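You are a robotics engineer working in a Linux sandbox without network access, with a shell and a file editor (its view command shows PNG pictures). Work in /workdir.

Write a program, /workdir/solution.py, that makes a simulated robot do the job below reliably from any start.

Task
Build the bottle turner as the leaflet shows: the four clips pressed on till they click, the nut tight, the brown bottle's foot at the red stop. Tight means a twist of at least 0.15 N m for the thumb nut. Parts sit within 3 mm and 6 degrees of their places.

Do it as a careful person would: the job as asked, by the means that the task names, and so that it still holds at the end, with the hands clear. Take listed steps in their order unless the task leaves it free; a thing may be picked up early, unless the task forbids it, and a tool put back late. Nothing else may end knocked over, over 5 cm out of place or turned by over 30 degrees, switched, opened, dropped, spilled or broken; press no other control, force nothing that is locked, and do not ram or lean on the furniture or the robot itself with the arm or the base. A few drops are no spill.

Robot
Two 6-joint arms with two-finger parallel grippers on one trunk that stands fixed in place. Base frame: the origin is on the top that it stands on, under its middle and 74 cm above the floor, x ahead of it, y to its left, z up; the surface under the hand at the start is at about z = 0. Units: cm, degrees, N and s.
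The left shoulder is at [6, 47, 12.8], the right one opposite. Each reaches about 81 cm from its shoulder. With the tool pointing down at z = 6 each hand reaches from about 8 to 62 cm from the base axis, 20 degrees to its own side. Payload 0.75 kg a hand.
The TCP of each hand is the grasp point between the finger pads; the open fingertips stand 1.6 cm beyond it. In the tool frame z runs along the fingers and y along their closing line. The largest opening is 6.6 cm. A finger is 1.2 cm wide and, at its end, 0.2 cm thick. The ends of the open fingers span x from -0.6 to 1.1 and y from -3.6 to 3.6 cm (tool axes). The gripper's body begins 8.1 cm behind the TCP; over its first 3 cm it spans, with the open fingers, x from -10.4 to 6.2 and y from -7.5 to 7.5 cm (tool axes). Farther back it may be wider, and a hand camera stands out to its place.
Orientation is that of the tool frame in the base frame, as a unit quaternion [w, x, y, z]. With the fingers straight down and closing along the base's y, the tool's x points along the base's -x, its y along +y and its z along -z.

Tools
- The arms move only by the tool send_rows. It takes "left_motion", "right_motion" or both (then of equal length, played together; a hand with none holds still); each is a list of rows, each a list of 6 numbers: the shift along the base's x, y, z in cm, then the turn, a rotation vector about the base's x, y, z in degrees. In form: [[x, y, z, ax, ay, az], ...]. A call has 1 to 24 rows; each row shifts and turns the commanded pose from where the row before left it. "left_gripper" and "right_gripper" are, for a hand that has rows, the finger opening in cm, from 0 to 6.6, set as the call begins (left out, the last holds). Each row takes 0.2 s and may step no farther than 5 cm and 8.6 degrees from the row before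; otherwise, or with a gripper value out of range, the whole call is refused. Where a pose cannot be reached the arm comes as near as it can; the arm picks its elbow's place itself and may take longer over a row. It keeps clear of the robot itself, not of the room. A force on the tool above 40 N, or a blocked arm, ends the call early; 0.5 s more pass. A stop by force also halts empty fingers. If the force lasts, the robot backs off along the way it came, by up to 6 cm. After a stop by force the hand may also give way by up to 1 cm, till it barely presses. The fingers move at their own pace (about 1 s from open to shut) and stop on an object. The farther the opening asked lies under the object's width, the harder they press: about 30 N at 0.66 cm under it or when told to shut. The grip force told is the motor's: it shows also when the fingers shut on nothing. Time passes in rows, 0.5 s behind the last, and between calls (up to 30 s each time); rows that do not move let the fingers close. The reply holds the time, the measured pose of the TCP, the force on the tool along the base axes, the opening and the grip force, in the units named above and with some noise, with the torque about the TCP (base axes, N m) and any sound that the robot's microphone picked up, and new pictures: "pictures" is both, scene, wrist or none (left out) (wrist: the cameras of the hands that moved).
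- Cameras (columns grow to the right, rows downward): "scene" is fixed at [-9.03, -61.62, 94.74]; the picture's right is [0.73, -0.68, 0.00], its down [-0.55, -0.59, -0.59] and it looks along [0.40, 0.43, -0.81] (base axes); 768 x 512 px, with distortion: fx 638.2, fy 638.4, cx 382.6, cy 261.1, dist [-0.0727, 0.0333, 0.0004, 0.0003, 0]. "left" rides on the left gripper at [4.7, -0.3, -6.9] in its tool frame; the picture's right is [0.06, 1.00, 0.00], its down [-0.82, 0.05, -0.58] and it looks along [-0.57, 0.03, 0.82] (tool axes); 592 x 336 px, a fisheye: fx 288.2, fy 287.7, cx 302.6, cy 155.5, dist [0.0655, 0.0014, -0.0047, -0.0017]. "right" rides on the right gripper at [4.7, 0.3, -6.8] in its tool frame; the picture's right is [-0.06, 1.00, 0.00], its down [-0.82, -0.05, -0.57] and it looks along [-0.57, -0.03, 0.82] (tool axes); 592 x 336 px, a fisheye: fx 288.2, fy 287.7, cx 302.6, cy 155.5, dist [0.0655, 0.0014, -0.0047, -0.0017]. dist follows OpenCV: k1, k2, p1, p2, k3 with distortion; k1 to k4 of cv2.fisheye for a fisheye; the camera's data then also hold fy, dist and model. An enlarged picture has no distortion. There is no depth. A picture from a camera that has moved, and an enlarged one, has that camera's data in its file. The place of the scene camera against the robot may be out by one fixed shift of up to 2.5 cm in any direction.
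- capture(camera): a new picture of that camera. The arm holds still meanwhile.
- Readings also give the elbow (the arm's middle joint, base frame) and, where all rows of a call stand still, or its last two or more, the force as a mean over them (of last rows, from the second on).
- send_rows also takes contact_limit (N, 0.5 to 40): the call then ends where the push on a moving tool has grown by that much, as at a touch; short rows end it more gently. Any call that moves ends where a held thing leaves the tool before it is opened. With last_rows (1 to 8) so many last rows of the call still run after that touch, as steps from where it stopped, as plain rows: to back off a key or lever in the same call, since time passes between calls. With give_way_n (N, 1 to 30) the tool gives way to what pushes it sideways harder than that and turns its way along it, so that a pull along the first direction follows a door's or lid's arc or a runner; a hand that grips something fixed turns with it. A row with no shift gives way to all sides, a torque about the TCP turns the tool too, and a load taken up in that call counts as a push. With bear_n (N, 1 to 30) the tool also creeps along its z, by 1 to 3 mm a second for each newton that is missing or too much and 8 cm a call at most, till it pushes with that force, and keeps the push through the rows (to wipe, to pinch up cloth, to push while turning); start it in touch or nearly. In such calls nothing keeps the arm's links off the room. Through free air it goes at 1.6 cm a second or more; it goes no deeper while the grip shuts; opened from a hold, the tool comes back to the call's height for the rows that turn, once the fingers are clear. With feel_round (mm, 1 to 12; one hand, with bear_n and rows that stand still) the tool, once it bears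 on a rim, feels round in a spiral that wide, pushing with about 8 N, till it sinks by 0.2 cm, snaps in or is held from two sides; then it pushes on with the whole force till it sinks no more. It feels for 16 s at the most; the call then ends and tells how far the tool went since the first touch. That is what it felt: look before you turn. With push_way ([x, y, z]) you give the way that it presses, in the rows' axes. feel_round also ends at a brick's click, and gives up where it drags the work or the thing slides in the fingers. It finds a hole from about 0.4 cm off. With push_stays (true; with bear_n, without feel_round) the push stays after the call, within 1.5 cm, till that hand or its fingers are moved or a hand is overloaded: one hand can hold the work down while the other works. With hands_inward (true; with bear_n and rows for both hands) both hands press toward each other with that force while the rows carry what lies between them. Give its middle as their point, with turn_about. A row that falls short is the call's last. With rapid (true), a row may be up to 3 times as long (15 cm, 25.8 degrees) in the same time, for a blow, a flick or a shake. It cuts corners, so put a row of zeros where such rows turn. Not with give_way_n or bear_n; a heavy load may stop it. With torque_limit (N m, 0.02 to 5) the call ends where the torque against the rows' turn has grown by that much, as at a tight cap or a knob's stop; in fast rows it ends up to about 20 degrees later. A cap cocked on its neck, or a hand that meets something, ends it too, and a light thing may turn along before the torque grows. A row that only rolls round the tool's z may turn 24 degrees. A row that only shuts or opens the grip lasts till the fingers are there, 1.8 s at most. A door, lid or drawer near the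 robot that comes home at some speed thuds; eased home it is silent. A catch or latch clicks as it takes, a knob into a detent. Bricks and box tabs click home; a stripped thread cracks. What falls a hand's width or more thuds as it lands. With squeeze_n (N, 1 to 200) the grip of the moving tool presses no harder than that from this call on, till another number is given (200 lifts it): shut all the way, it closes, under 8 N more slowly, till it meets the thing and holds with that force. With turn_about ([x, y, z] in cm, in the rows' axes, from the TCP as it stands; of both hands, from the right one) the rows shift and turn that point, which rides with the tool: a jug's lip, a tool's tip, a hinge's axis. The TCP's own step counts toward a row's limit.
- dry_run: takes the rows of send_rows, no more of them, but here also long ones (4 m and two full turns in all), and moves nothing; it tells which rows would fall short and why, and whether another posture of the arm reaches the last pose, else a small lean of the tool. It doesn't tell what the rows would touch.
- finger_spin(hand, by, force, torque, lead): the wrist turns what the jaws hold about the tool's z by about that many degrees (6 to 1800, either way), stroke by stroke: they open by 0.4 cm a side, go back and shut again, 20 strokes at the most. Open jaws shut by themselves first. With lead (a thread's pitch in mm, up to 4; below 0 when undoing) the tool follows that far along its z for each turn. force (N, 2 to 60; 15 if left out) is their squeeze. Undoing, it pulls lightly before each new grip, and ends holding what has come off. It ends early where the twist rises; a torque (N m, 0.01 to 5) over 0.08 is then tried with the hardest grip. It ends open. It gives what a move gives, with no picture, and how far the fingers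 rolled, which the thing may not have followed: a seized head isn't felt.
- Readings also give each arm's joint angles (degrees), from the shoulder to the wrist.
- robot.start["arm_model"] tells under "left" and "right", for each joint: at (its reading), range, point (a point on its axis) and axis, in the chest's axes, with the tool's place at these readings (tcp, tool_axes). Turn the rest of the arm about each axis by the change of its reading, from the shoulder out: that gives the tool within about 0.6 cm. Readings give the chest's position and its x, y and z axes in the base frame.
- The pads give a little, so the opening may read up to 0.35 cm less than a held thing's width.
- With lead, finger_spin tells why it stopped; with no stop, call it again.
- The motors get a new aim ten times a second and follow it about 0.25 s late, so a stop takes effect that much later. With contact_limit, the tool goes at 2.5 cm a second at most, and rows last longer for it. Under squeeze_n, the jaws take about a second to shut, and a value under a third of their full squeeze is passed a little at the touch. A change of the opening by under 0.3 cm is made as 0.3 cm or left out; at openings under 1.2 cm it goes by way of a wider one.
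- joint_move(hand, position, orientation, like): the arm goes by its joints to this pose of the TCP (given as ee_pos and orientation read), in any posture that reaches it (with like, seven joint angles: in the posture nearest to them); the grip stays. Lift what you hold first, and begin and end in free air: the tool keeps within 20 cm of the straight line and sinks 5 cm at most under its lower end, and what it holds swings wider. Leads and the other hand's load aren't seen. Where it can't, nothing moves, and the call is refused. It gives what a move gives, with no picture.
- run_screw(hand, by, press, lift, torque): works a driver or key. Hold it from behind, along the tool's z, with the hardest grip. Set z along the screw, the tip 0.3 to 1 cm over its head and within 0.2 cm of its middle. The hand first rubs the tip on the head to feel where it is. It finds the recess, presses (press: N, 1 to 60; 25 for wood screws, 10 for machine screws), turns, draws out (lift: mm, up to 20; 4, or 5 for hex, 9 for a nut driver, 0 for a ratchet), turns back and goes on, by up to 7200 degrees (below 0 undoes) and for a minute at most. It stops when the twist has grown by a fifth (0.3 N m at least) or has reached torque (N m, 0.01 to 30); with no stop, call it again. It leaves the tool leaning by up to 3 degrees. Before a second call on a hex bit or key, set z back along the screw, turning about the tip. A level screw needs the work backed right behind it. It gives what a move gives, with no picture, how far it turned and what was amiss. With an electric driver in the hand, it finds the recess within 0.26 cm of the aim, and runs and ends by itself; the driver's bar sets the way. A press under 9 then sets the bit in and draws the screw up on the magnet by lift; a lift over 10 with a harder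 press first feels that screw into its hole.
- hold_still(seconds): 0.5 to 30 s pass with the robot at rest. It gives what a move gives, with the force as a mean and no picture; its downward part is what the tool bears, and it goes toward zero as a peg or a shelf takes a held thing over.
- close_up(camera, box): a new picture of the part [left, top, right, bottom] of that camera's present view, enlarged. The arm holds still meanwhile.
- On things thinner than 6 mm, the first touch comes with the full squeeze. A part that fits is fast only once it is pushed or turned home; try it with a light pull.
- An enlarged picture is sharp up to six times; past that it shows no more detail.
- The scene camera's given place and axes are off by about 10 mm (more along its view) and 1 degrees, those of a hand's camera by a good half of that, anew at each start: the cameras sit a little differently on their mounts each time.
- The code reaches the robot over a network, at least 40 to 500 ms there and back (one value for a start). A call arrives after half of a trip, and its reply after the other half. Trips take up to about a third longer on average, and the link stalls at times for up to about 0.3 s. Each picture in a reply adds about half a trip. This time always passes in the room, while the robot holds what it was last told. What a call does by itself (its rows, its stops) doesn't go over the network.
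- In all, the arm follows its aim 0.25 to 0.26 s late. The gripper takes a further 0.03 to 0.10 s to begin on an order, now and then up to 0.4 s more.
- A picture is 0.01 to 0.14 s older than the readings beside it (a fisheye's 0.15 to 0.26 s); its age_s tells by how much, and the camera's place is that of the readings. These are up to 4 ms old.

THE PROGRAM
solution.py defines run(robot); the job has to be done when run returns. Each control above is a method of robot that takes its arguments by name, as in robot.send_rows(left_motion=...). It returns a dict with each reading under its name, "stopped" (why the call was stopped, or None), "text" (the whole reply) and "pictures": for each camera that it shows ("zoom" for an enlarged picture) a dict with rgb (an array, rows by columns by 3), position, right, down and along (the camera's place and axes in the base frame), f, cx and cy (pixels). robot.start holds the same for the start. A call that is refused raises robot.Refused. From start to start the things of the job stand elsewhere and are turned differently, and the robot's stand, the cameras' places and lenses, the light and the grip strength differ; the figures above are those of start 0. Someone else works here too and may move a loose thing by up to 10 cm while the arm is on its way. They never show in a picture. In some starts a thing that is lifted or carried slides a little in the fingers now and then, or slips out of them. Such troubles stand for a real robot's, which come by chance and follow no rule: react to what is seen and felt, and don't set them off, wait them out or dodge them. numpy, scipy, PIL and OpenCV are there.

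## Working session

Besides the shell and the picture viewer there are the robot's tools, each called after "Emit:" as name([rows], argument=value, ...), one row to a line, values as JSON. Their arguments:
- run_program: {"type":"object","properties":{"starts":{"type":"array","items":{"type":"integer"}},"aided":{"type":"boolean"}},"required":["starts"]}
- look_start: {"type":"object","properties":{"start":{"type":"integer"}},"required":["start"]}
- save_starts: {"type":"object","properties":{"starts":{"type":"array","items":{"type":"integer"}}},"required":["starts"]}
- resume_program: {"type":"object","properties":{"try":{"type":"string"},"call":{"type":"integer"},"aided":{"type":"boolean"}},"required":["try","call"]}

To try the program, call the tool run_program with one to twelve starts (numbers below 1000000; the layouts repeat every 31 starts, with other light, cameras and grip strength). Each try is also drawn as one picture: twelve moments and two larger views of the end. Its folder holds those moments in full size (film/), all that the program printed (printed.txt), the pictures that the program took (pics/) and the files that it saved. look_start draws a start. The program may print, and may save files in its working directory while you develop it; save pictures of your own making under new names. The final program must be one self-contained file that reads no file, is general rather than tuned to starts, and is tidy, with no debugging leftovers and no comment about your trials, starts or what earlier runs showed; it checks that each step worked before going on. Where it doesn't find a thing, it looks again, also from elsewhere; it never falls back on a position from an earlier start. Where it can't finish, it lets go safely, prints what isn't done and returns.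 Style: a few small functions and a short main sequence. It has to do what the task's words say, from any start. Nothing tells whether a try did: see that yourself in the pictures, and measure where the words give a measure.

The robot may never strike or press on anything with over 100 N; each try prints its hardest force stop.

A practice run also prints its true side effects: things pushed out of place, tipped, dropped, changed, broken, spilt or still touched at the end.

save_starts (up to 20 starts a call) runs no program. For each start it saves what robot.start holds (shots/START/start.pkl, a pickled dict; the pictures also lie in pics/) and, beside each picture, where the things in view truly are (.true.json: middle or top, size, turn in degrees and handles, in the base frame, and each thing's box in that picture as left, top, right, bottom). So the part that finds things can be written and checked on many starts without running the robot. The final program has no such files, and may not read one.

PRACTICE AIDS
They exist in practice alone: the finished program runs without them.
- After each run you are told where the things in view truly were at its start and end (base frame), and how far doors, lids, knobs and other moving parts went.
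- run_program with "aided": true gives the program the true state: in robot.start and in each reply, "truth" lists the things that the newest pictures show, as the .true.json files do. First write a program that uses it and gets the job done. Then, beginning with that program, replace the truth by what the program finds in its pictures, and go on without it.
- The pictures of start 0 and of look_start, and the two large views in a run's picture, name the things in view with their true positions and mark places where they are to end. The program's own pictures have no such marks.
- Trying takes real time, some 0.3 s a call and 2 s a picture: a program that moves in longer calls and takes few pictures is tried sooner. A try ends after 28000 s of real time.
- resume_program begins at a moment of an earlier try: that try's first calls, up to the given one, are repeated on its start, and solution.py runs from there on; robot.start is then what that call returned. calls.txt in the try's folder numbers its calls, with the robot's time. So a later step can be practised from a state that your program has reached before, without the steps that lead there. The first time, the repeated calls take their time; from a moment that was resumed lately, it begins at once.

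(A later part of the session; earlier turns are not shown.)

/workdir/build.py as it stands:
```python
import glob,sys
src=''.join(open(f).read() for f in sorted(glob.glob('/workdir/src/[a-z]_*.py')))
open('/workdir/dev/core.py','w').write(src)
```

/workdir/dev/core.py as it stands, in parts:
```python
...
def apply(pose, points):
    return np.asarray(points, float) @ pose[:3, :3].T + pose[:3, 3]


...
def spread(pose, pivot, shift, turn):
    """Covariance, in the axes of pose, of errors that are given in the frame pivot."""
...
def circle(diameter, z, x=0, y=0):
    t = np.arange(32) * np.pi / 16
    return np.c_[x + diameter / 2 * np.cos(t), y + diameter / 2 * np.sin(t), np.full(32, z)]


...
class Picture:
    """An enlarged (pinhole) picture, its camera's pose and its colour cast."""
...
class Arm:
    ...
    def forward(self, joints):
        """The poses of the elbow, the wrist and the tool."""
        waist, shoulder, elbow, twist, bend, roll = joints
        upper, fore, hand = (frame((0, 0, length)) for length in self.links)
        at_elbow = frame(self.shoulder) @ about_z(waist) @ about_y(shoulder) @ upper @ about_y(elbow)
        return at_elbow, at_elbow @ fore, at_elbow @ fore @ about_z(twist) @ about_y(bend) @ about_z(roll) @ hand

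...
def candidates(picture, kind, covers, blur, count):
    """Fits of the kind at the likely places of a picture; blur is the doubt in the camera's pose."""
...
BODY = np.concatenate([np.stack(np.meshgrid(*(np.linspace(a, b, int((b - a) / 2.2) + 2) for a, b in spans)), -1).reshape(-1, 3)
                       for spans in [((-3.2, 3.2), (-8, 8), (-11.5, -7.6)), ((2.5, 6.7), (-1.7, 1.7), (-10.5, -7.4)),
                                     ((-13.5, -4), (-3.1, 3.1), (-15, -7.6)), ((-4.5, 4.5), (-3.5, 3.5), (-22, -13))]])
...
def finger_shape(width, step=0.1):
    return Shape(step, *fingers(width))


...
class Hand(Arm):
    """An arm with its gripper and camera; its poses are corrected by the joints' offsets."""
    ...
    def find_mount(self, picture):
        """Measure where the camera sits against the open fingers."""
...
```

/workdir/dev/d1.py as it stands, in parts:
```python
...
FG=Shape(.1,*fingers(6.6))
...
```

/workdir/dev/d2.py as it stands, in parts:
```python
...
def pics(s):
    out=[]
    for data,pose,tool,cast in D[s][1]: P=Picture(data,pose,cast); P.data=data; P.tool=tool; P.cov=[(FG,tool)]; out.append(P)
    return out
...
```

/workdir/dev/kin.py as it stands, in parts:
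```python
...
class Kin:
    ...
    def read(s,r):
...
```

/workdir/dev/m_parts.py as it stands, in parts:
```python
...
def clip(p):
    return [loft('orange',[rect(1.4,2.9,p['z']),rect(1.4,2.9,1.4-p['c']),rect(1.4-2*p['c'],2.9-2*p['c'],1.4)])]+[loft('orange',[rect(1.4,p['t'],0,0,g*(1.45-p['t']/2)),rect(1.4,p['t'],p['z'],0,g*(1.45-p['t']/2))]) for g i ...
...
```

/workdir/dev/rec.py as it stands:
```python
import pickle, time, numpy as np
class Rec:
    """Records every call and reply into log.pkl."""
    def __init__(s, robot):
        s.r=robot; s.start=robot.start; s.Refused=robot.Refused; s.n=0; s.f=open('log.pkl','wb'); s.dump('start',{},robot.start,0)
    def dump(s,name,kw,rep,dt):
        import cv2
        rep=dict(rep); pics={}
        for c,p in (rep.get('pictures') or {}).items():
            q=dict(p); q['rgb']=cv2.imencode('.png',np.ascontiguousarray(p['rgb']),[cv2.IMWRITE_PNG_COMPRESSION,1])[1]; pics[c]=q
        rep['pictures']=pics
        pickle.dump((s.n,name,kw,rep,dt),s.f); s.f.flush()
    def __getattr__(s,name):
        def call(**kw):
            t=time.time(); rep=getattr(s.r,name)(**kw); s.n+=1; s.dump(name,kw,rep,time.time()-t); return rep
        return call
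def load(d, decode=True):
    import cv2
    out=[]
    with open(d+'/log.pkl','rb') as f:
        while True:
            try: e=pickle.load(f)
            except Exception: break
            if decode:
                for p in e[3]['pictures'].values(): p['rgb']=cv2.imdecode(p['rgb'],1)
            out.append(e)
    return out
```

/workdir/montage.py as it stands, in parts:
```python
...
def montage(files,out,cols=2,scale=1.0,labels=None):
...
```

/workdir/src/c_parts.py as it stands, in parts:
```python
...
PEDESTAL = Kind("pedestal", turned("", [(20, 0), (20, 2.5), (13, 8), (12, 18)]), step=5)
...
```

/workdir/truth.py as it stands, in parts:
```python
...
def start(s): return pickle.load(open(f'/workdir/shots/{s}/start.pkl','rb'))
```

Emit:
run_program(starts=[0])

```text
start 0: the program ran to its end; ended at 154 s after 502 calls; force stops 0; side effects: none; picture: runs/017_start0/film.png
truly, at the start (base frame, cm): turner base middle [36.8, -5.3, 2.3], turned -107.0 degrees; bearing block middle [26.9, 39.8, 2.5], turned -71.0 degrees; bearing block middle [30.4, 29.8, 2.5], turned -123.0 degrees; bearing block middle [19.7, 9.9, 2.5], turned -57.0 degrees; bearing block middle [29.7, 16.4, 2.5], turned -88.0 degrees; roller middle [41.4, 28.9, 2.3], turned -85.0 degrees; roller middle [47.8, 29.5, 2.3], turned -85.0 degrees; small brown bottle middle [51.8, -45.1, 3.7], turned -122.0 degrees; stop peg middle [33.5, -28.7, 4.7], turned 99.0 degrees; hopper post middle [34.6, -35.3, 7.2], turned -81.0 degrees; hopper arm middle [26.0, -39.0, 0.6], turned -164.0 degrees; sand hopper middle [35.9, -43.0, 3.7], turned 99.0 degrees; catch pan middle [18.9, -27.0, 1.5], turned -78.0 degrees; bearing clip middle [17.1, 37.3, 0.7], turned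 -64.0 degrees; bearing clip middle [23.5, 31.6, 0.7], turned -100.0 degrees; bearing clip middle [17.1, 14.8, 0.7], turned -121.0 degrees
truly, at the end (base frame, cm): turner base middle [36.8, -5.3, 2.3], turned -107.0 degrees; bearing block middle [26.9, 39.8, 2.5], turned -71.0 degrees; bearing block middle [30.4, 29.8, 2.5], turned -123.0 degrees; bearing block middle [19.7, 9.9, 2.5], turned -57.0 degrees; bearing block middle [29.7, 16.4, 2.5], turned -88.0 degrees; roller middle [41.4, 28.9, 2.3], turned -85.0 degrees; roller middle [47.8, 29.5, 2.3], turned -85.0 degrees; small brown bottle middle [51.8, -45.1, 3.7], turned -122.0 degrees; stop peg middle [33.5, -28.7, 4.7], turned 99.0 degrees; hopper post middle [34.6, -35.3, 7.2], turned -81.0 degrees; hopper arm middle [26.0, -39.0, 0.6], turned -164.0 degrees; sand hopper middle [35.9, -43.0, 3.7], turned 99.0 degrees; catch pan middle [18.9, -27.0, 1.5], turned -78.0 degrees; bearing clip middle [17.1, 37.3, 0.7], turned -64.0 degrees; bearing clip middle [23.5, 31.6, 0.7], turned -100.0 degrees; bearing clip middle [17.1, 14.8, 0.7], turned -121.0 degrees
```

```bash
cd /workdir/dev && cat > p1.py <<'EOF'
from aid import *
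from rec import load
import re,collections
out=pickle.load(open('../runs/017_start0/probe.pkl','rb'))
c=collections.Counter(re.sub(r'[-\d.]+','#',t)[:260] for T,q,t in out)
for k,v in c.most_common(8): print(v,k)
print([t for T,q,t in out if 'body' in t][0])
EOF
python3 p1.py
```

```text
230 every row is in reach
75 left hand would fall short: row # (row #: the arm would meet the robot's body; short by # cm and # degrees; no clear posture reaches the last pose from here; it does with the tool turned by [#, #, #] degrees about the base axes)
64 left hand would fall short: row #, # (row #: the arm would meet the robot's body; short by # cm and # degrees; no clear posture reaches the last pose from here)
63 left hand would fall short: row #, #, # (row #: the arm would meet the robot's body; short by # cm and # degrees; no clear posture reaches the last pose from here)
25 left hand would fall short: row #, # (row #: the arm would meet the robot's body; short by # cm and # degrees; no clear posture reaches the last pose from here; it does with the tool turned by [#, #, #] degrees about the base axes)
19 left hand would fall short: row # (row #: the arm would meet the robot's body; short by # cm and # degrees; no clear posture reaches the last pose from here)
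17 left hand would fall short: row #, #, #, # (row #: the arm would meet the robot's body; short by # cm and # degrees; no clear posture reaches the last pose from here)
5 left hand would fall short: row #, #, # (row #: the arm would meet the robot's body; short by # cm and # degrees; no clear posture reaches the last pose from here; it does with the tool turned by [#, #, #] degrees about the base axes)
left hand would fall short: row 7, 8 (row 7: the arm would meet the robot's body; short by 2.7 cm and 20.0 degrees; no clear posture reaches the last pose from here; it does with the tool turned by [-13.0, 27.0, -3.0] degrees about the base axes)
```

```bash
cd /workdir/dev && cat > p2.py <<'EOF'
from aid import *
from rec import load
import re
out=pickle.load(open('../runs/017_start0/probe.pkl','rb'))
class R: start=pickle.load(open('../shots/0/start.pkl','rb'))
H=Hand(R,'left'); print(H.limits)
bad=np.array(['body' in t for T,q,t in out]); Q=np.array([q for T,q,t in out])
S=H.shoulder
def rad(p): return np.linalg.norm(p[...,:2]-S[:2],axis=-1)
im=np.full((700,1400,3),255,np.uint8)
F=[]
for (T,q,t),b in zip(out,bad):
    e,w,_=H.forward(q); pts=apply(T,BODY); col=(0,0,255) if b else (0,160,0)
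    cv2.circle(im,(int(rad(w[:3,3])*20),700-int(rad(T[:3,3])*30)),3,col,-1)
    cv2.circle(im,(700+int((rad(pts).min())*30),700-int(q[2]*10-1000)),3,col,-1)
    F.append([rad(w[:3,3]),rad(T[:3,3]),rad(pts).min(),q[2],q[4],T[2,3],rad(apply(T,[0,0,-10]))])
F=np.array(F)
for k,n in enumerate('wrist tcp body elbow bend z mid'.split()):
    ths=np.sort(F[:,k]); e=[min(((F[:,k]<t)!=bad).sum(),((F[:,k]>t)!=bad).sum()) for t in ths]; print(n,ths[np.argmin(e)],min(e),'max bad',F[bad,k].max(),'min good',F[~bad,k].min())
cv2.imwrite('../tmp/m.png',im)
EOF
python3 p2.py
```

```text
[[-175.    -92.86   -9.11 -175.   -105.   -175.  ]
 [ 175.     81.14  166.89  175.    126.    175.  ]]
wrist 17.675763972604187 97 max bad 23.464145645405605 min good 8.121253736389749
tcp 15.088951303536943 83 max bad 21.311080193563967 min good 12.181233229193468
body 8.367933675424506 78 max bad 10.572498028882272 min good 0.44911441233338584
elbow 140.25098381518774 86 max bad 164.58555953380278 min good 111.02262168361752
bend 59.48007404039051 209 max bad 91.42510646115407 min good 19.758159907214463
z 9.0 194 max bad 9.0 min good 1.5
mid 16.07595464625692 64 max bad 19.06207023479419 min good 11.62525947038283
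```

```bash
cd /workdir/dev && cat >> p2.py <<'EOF'
def seg(p,a,b):
    t=np.clip((p-a)@(b-a)/((b-a)@(b-a)),0,1); return np.linalg.norm(p-a-t[:,None]*(b-a),axis=1)
G=[]
for (T,q,t),b in zip(out,bad):
    e,w,_=H.forward(q); P=np.r_[apply(T,BODY),apply(T,finger_shape(6.6,.7).points)]
    G.append([seg(P,S*[1,1,0],S).min(),seg(P,S,e[:3,3]).min(),rad(P[P[:,2]<8]).min()])
G=np.array(G)
best=sorted(((((G[:,0]<a)|(G[:,1]<b)|(G[:,2]<c))!=bad).sum(),a,b,c) for a in np.arange(0,14,.5) for b in np.arange(0,14,.5) for c in np.arange(0,14,.5))
print(best[:3])
best=sorted((((G[:,0]<a)|(G[:,1]<b)|(G[:,2]<c)).sum()-bad.sum(),a,b,c) for a in np.arange(0,16,.5) for b in np.arange(0,16,.5) for c in np.arange(0,16,.5) if (((G[:,0]<a)|(G[:,1]<b)|(G[:,2]<c))|~bad).all())
print(best[:3])
im[:]=255
for g,b in zip(G,bad):
    col=(0,0,255) if b else (0,160,0)
    cv2.circle(im,(int(g[0]*35),700-int(g[1]*35)),3,col,-1); cv2.circle(im,(700+int(g[2]*35),700-int(g[1]*35)),3,col,-1)
cv2.imwrite('../tmp/m.png',cv2.resize(im,None,fx=.7,fy=.7,interpolation=cv2.INTER_AREA))
EOF
python3 p2.py | tail -2
```

```text
[(np.int64(25), np.float64(0.0), np.float64(0.5), np.float64(11.5)), (np.int64(25), np.float64(0.0), np.float64(1.5), np.float64(11.5)), (np.int64(25), np.float64(0.0), np.float64(2.5), np.float64(11.5))]
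[(np.int64(37), np.float64(0.0), np.float64(1.5), np.float64(12.0)), (np.int64(37), np.float64(0.5), np.float64(1.5), np.float64(12.0)), (np.int64(37), np.float64(1.0), np.float64(1.5), np.float64(12.0))]
```

```bash
cd /workdir/dev && cat >> p2.py <<'EOF'
res=[]
for w in (0,3,6.6):
  PP=[np.r_[apply(T,BODY),apply(T,finger_shape(w,.7).points)] for T,q,t in out]
  RZ=[(rad(P),P[:,2]) for P in PP]
  def ev(name,f):
    g=np.array([f(r,z) for r,z in RZ]); ths=np.sort(g); e=[((g<t)!=bad).sum() for t in ths]
    res.append((int((g[~bad]<=g[bad].max()).sum()),int(min(e)),w,name,round(ths[np.argmin(e)],2),round(g[bad].max(),2)))
  for h in (3,5,7,8,9,10,12,14,16):
    ev('cyl%d'%h,lambda r,z: np.hypot(r,np.maximum(z-h,0)).min())
    for r0 in (4,7,9): ev('rc%d/%d'%(h,r0),lambda r,z: np.hypot(np.maximum(r-r0,0),np.maximum(z-h,0)).min())
for r in sorted(res)[:8]: print(r)
res=[]
for h in (0,2,4,6,8,10,12):
 for r0 in (0,4,7,9):
  for ra in (0,1,2,3):
   for rb in (3,4,5,6,7):
    g=[]
    for T,q,t in out:
        P=apply(T,np.c_[np.zeros((8,2)),np.linspace(1.5,-20,8)]); rr=np.interp(np.linspace(1.5,-20,8),[-20,-8,1.5],[rb,rb,ra])
        g.append((np.hypot(np.maximum(rad(P)-r0,0),np.maximum(P[:,2]-h,0))-rr).min())
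    g=np.array(g); ths=np.sort(g); e=((g[None]<ths[:,None])!=bad).sum(1)
    res.append((int(e.min()),int((g[~bad]<=g[bad].max()).sum()),h,r0,ra,rb,round(ths[e.argmin()],2)))
for r in sorted(res)[:4]: print(r)
EOF
python3 p2.py | tail -12
```

```text
(36, 31, 6.6, 'rc3/4', np.float64(8.47), np.float64(8.83))
(38, 32, 6.6, 'rc5/4', np.float64(7.78), np.float64(7.97))
(42, 34, 6.6, 'cyl3', np.float64(11.65), np.float64(12.4))
(57, 32, 6.6, 'rc7/7', np.float64(4.28), np.float64(4.84))
(67, 43, 6.6, 'cyl7', np.float64(10.06), np.float64(11.24))
(69, 35, 6.6, 'cyl5', np.float64(10.54), np.float64(11.95))
(72, 45, 6.6, 'cyl8', np.float64(9.61), np.float64(11.06))
(73, 41, 6.6, 'rc9/4', np.float64(5.67), np.float64(7.14))
(34, 72, 8, 9, 0, 5, np.float64(4.12))
(34, 72, 8, 9, 1, 6, np.float64(3.12))
(34, 72, 8, 9, 2, 7, np.float64(2.12))
(35, 69, 8, 9, 0, 6, np.float64(3.18))
```

```bash
cd /workdir && sed -i 's/^PEDESTAL = .*/PEDESTAL = Kind("pedestal", turned("", [(23.2, 0), (23.2, 4), (21.5, 8), (14, 12), (12, 18)]), step=5)/' src/c_parts.py && python3 build.py
cat dev/d1.py dev/d2.py dev/d3.py
```

```text
from tools import *
import time,pickle
class Fake: pass
FG=Shape(.1,*fingers(6.6))
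def prep(s):
    st,Z=zooms(f'../runs/012_start{s}'); Fake.start=st; b=[t for t in st['truth'] if t['name']=='turner base'][0]; B=frame([*b['centre'][:2],0],[0,0,b['yaw']])
    for side in ('left','right'):
        A=Arm(Fake,side); M=inv(A.reading)@campose(st['pictures'][side]); Zs=[P for P in Z if P.side==side]; cast=colour_cast(Zs[0].data)
        F=fit(Picture(Zs[0].data,M,cast),FG,np.eye(4),spread(np.eye(4),M,[.35,.35,.7],.6)); M2=inv(F.pose)@M
        for P in Zs: P.tool=P.pose@inv(M); P.__init__(P.data,P.tool@M2,cast)
        P=Zs[1]; t=time.time(); Fs=list(candidates(P,BASE,[(FG,P.tool)],2.5)); F2=max(Fs,key=lambda f:f.share)
        print(s,side,'cast',cast,white(vis.Picture(st['pictures'][side]))[[0,2]],'fing %.2f'%F.share,'base',np.array([f.share for f in Fs]),gap(B,F2.pose),'%.1fs'%(time.time()-t))
        true=B@inv(F2.pose)@P.tool; q=A.inverse(P.tool); J=np.stack([gap(P.tool,A.forward(q+d)[2])*1e3 for d in np.eye(6)*1e-3],1); W=np.array([10,10,10,4,4,2.])
        off=np.linalg.solve((J*W[:,None]**2).T@J+np.diag(1/np.array([1,.6,.5,2.5,1,1.7])**2),J.T@(W**2*gap(P.tool,true)))
        for P in Zs: P.tool=A.forward(A.inverse(P.tool)+off)[2]; P.pose=P.tool@M2; P.maps={}
    return st,Z
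if __name__=='__main__':
    D={s:prep(s) for s in (1,2,4,8,9,13,17,22,25,28)}
    ims=[]
    for s in (1,9,13,22,28):
        P=D[s][1][1]; g=np.stack(np.meshgrid(np.arange(40,-30,-1/6),np.arange(95,35,-1/6),[0]),-1)[:,:,0][...,[1,0,2]]
        im=sample(P.data['rgb'][:,:,::-1].copy(),P.project(g))
        for x in range(40,95,10): cv2.line(im,(0,(95-x)*6),(420,(95-x)*6),(0,255,0)); cv2.putText(im,str(x),(0,(95-x)*6),0,.4,(0,0,255))
        for y in range(-20,40,10): cv2.line(im,((40-y)*6,0),((40-y)*6,360),(0,255,0)); cv2.putText(im,str(y),((40-y)*6,355),0,.4,(0,0,255))
        ims.append(im)
    montage(ims,'../tmp/m.png',3,1); pickle.dump({s:(st['truth'],[(P.data,P.pose,P.tool,colour_cast(Z[0 if P.side=='left' else 3].data)) for P in Z]) for s,(st,Z) in D.items()},open('../tmp/survey.pkl','wb'))
from tools import *
import time,pickle
D=pickle.load(open('../tmp/survey.pkl','rb')); FG=Shape(.1,*fingers(6.6))
COLOURS['paper']=lambda a,b,v: 4*v+2*b
def pics(s):
    out=[]
    for data,pose,tool,cast in D[s][1]: P=Picture(data,pose,cast); P.data=data; P.tool=tool; P.cov=[(FG,tool)]; out.append(P)
    return out
def make(p,_=None): return Shape(.503,loft('paper',[rect(.2,p['w'],0),rect(.2,p['w'],p['h'])],about_y(p['lean']*10)))
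if __name__=='__main__':
  par=dict(w=40,h=29,lean=2.)
  for rnd in range(3):
    obs=[]
    for s in D:
        b=[t for t in D[s][0] if t['name']=='turner base'][0]; G=frame([51.5,b['centre'][1],0]); Ps=pics(s)
        F=max((fit(Ps[k],make(par),G,spread(G,G,[2.5,4,.1],[.2,1,5]),Ps[k].cov) for k in (1,4)),key=lambda f:f.share)
        for k in (1,2,4,5): obs.append(dict(P=Ps[k],T=F.pose,guess=G,cov=spread(G,G,[2.5,4,.1],[.2,.2,5]),key=s,covers=Ps[k].cov))
        if rnd==2: print(s,b['centre'],b['yaw'],'%.2f'%F.share,tw(F.pose))
    param_fit(make,par,list(par),obs,(25,15,10,6,4,4),psig=2)
  montage([overlay(o['P'],[(make(par),o['T'],o['covers'])]) for o in obs[:40:5]],'../tmp/m.png',4,.6)
  # wall
  for s in D:
    P=pics(s)[2]; g=np.stack(np.meshgrid(np.arange(58,80,.1),[33,38],[0],indexing='ij'),-1)[:,:,0]; b=sample(P.tints[1],P.project(g)); print(s,[round(58+.1*np.argmax(b[:,j]<-.15),1) for j in (0,1)],end='; ')
from d2 import *
NAMES={PEG:'stop peg',BLOCK:'bearing block',ROLLER:'roller',CLIP:'bearing clip',POST:'hopper post',PAN:'catch pan',BOTTLE:'small brown bottle',ARM:'hopper arm',NUT:'-',HOPPER:'sand hopper'}
kinds=[k for k in NAMES if not sys.argv[1:] or k.name.split()[-1] in sys.argv[1:]]
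R={k:[] for k in kinds}; TT={k:0 for k in kinds}; ims=[];lab=[]
for s in D:
    Ps=pics(s); G=frame([51.5,3,0]); Lf=max((fit(Ps[k],LEAFLET.shape,G,spread(G,G,[2.5,5,.1],[.2,1,5]),Ps[k].cov) for k in (1,4)),key=lambda f:f.share).pose
    for kind in kinds:
        tr=[np.array(t['centre'][:2]) for t in D[s][0] if t['name']==NAMES[kind]]; best={}; false=[]
        for j in ((0,2) if kind in (BLOCK,CLIP,ROLLER) else (3,5)):
            P=Ps[j]; t=time.time(); cov=P.cov+[(LEAFLET.shape,Lf)]; Fs=list(candidates(P,kind,cov,.5)); TT[kind]+=time.time()-t
            for F in Fs:
                d=[np.linalg.norm(F.pose[:2,3]-x) for x in tr]
                if d and min(d)<1.3:
                    k=int(np.argmin(d))
                    if F.share>best.get(k,(0,))[0]: best[k]=(F.share,P,F,cov)
                elif F.share>.55: false.append((F.share,P,F,cov))
        R[kind].append(' '.join('%d'%(best.get(k,(0,))[0]*100) for k in range(len(tr)))+' ('+' '.join('%d'%(f[0]*100) for f in sorted(false,key=lambda f:-f[0]))+')')
        for f in [b for b in best.values() if b[0]<.65]+([] if kind in(NUT,CLIP) else false):
            ims.append(overlay(f[1],[(kind.shape,f[2].pose,f[3])],3,200)); lab.append('%s %d %s %.2f'%(kind.name[-6:],s,'F' if f in false else 'T',f[0]))
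for k in kinds: print(k.name,'%.1fs'%(TT[k]/len(D)),' | '.join(R[k]))
if ims: montage(ims[:35],'../tmp/m.png',7,1,lab)
```

```bash
cd /workdir/dev && python3 - <<'EOF'
s=open('d1.py').read()
s=s.replace("F=fit(Picture(Zs[0].data,M,cast),FG,np.eye(4),spread(np.eye(4),M,[.35,.35,.7],.6)); M2=inv(F.pose)@M","H=Hand(Fake,side); H.find_mount(Picture(Zs[0].data,M,cast)); M2=H.mount").replace("candidates(P,BASE,[(FG,P.tool)],2.5)","candidates(P,BASE,[(FG,P.tool)],2.5,2)")
import re
s=re.sub(r"        print\(s,side.*\n","",s)
open('d1.py','w').write(s)
s=open('d3.py').read()
s=s.replace("candidates(P,kind,cov,.5)","candidates(P,kind,cov,.5,7 if kind in (BLOCK,CLIP) else 4)")
open('d3.py','w').write(s)
EOF
python3 d1.py && python3 d3.py
```

```text
stop peg 0.2s 100 () | 100 () | 100 () | 100 () | 100 () | 100 () | 100 () | 100 (100) | 100 () | 100 ()
bearing block 2.4s 100 99 86 83 () | 99 91 99 99 () | 100 98 98 96 () | 98 89 96 94 () | 100 100 97 99 () | 94 98 92 93 () | 99 93 97 81 () | 96 92 92 98 () | 100 98 99 95 () | 100 100 98 100 ()
roller 0.8s 73 68 () | 96 93 (76 59) | 90 91 (72) | 83 91 (61) | 95 90 (70) | 83 96 () | 87 87 (63) | 94 92 (68) | 96 95 (77) | 98 96 (79)
clip 1.6s 86 91 87 (85) | 99 92 77 () | 87 89 92 (77) | 92 84 86 (78 72) | 97 92 91 (91) | 83 76 95 (84) | 96 82 96 (96) | 75 92 86 (99 56) | 90 97 95 (91 58) | 82 93 90 (85)
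hopper post 3.0s 69 () | 67 () | 0 () | 77 () | 62 () | 0 () | 0 () | 0 () | 62 () | 86 ()
catch pan 0.9s 93 () | 0 () | 94 () | 46 () | 0 () | 89 () | 82 () | 0 () | 82 () | 0 ()
bottle 1.6s 86 () | 88 () | 88 () | 89 () | 90 () | 0 (87) | 93 () | 86 (83) | 87 () | 88 ()
hopper arm 1.4s 100 () | 100 () | 100 () | 97 () | 99 () | 100 () | 100 () | 96 () | 99 () | 100 ()
thumb nut 0.5s  (97) |  (92) |  () |  (95 84) |  () |  (93 86 61) |  (83) |  () |  (72) |  (79)
hopper 0.4s 97 () | 98 () | 100 () | 100 () | 100 () | 100 (97) | 100 () | 95 (100 100 100 100) | 98 () | 98 ()
```

```bash
cd /workdir/dev && cat > d4.py <<'EOF'
from d2 import *
ims=[];lab=[]
for s in (2,4,9,13,22,28):
    Ps=pics(s)
    for j in (3,5): ims.append(np.ascontiguousarray(Ps[j].data['rgb'][:400,:,::-1])); lab.append('%d %d'%(s,j))
montage(ims,'../tmp/m.png',3,.85,lab)
EOF
python3 d4.py
```

```text
(no output)
```

View /workdir/tmp/m.png

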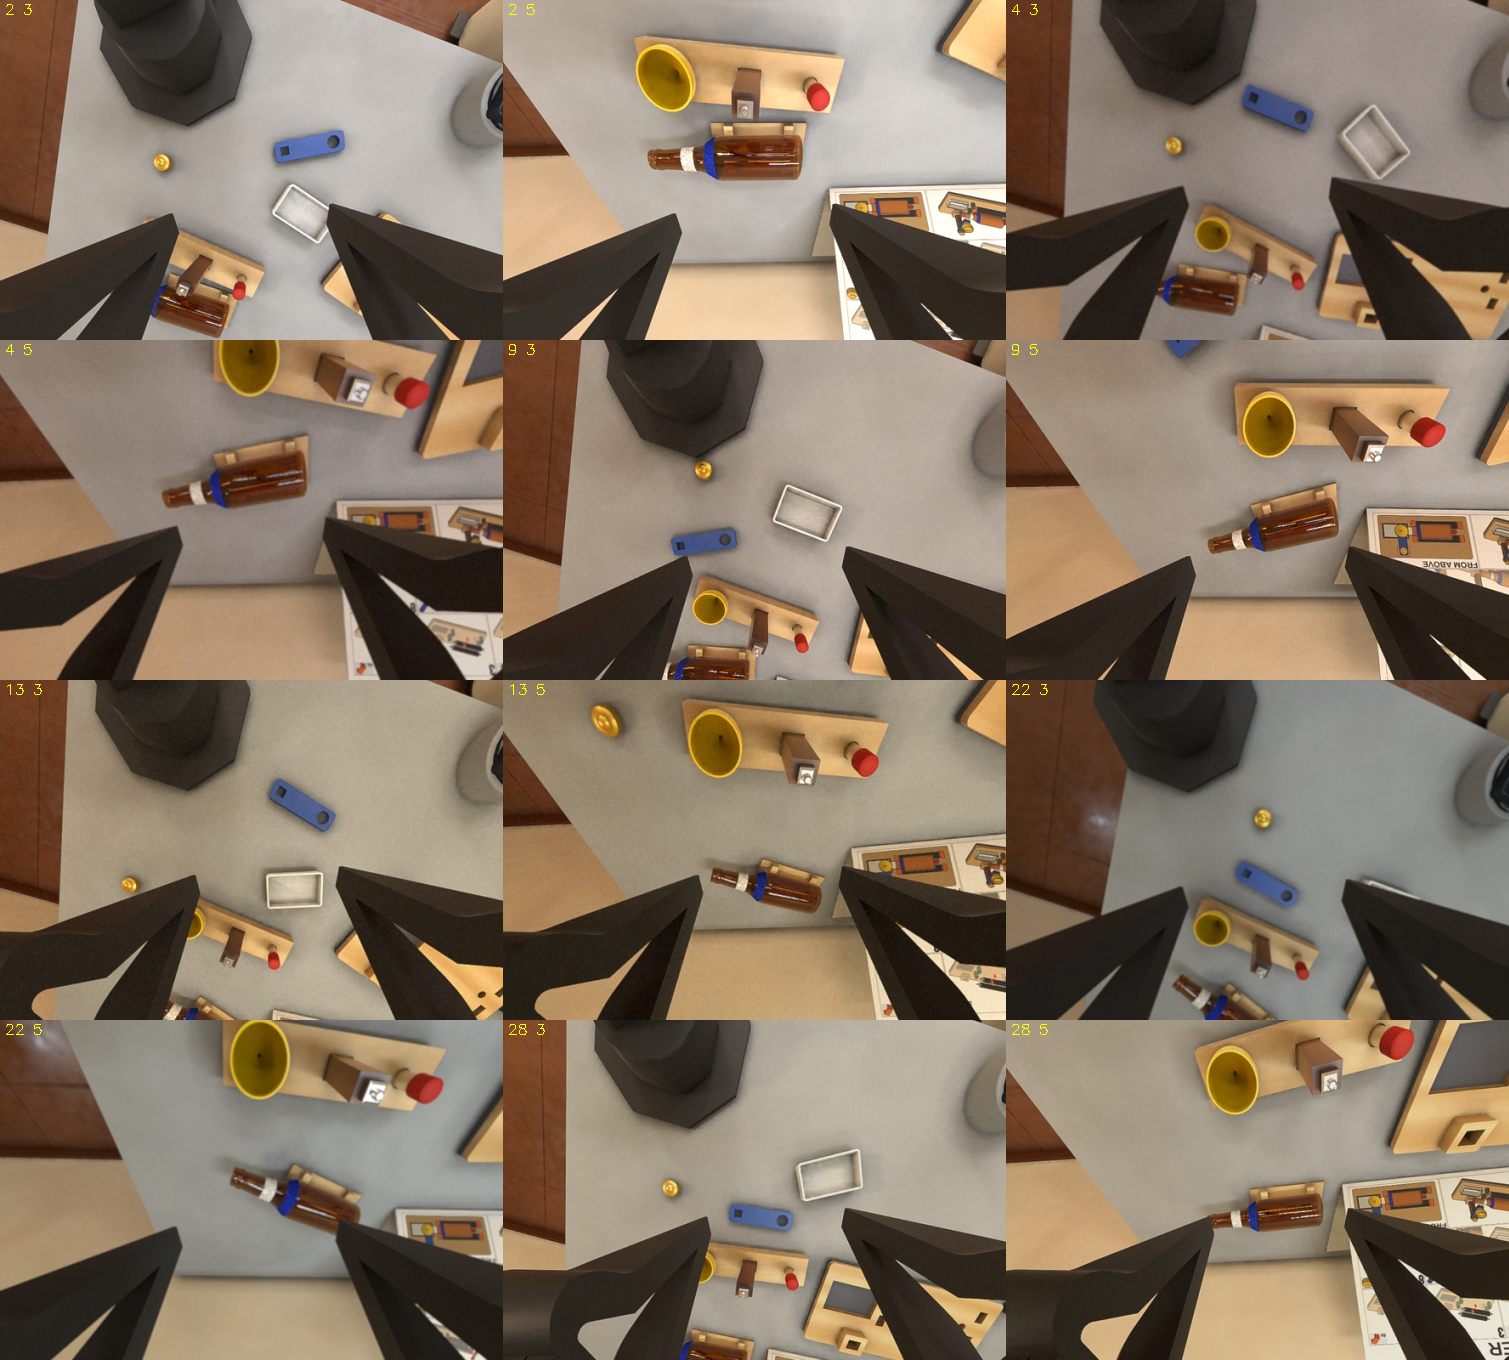

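```bash
cd /workdir/dev && python3 d3.py peg roller bottle hopper >/dev/null; python3 -c "
import cv2; im=cv2.imread('../tmp/m.png'); print(im.shape)"
```

```text
(600, 1400, 3)
```

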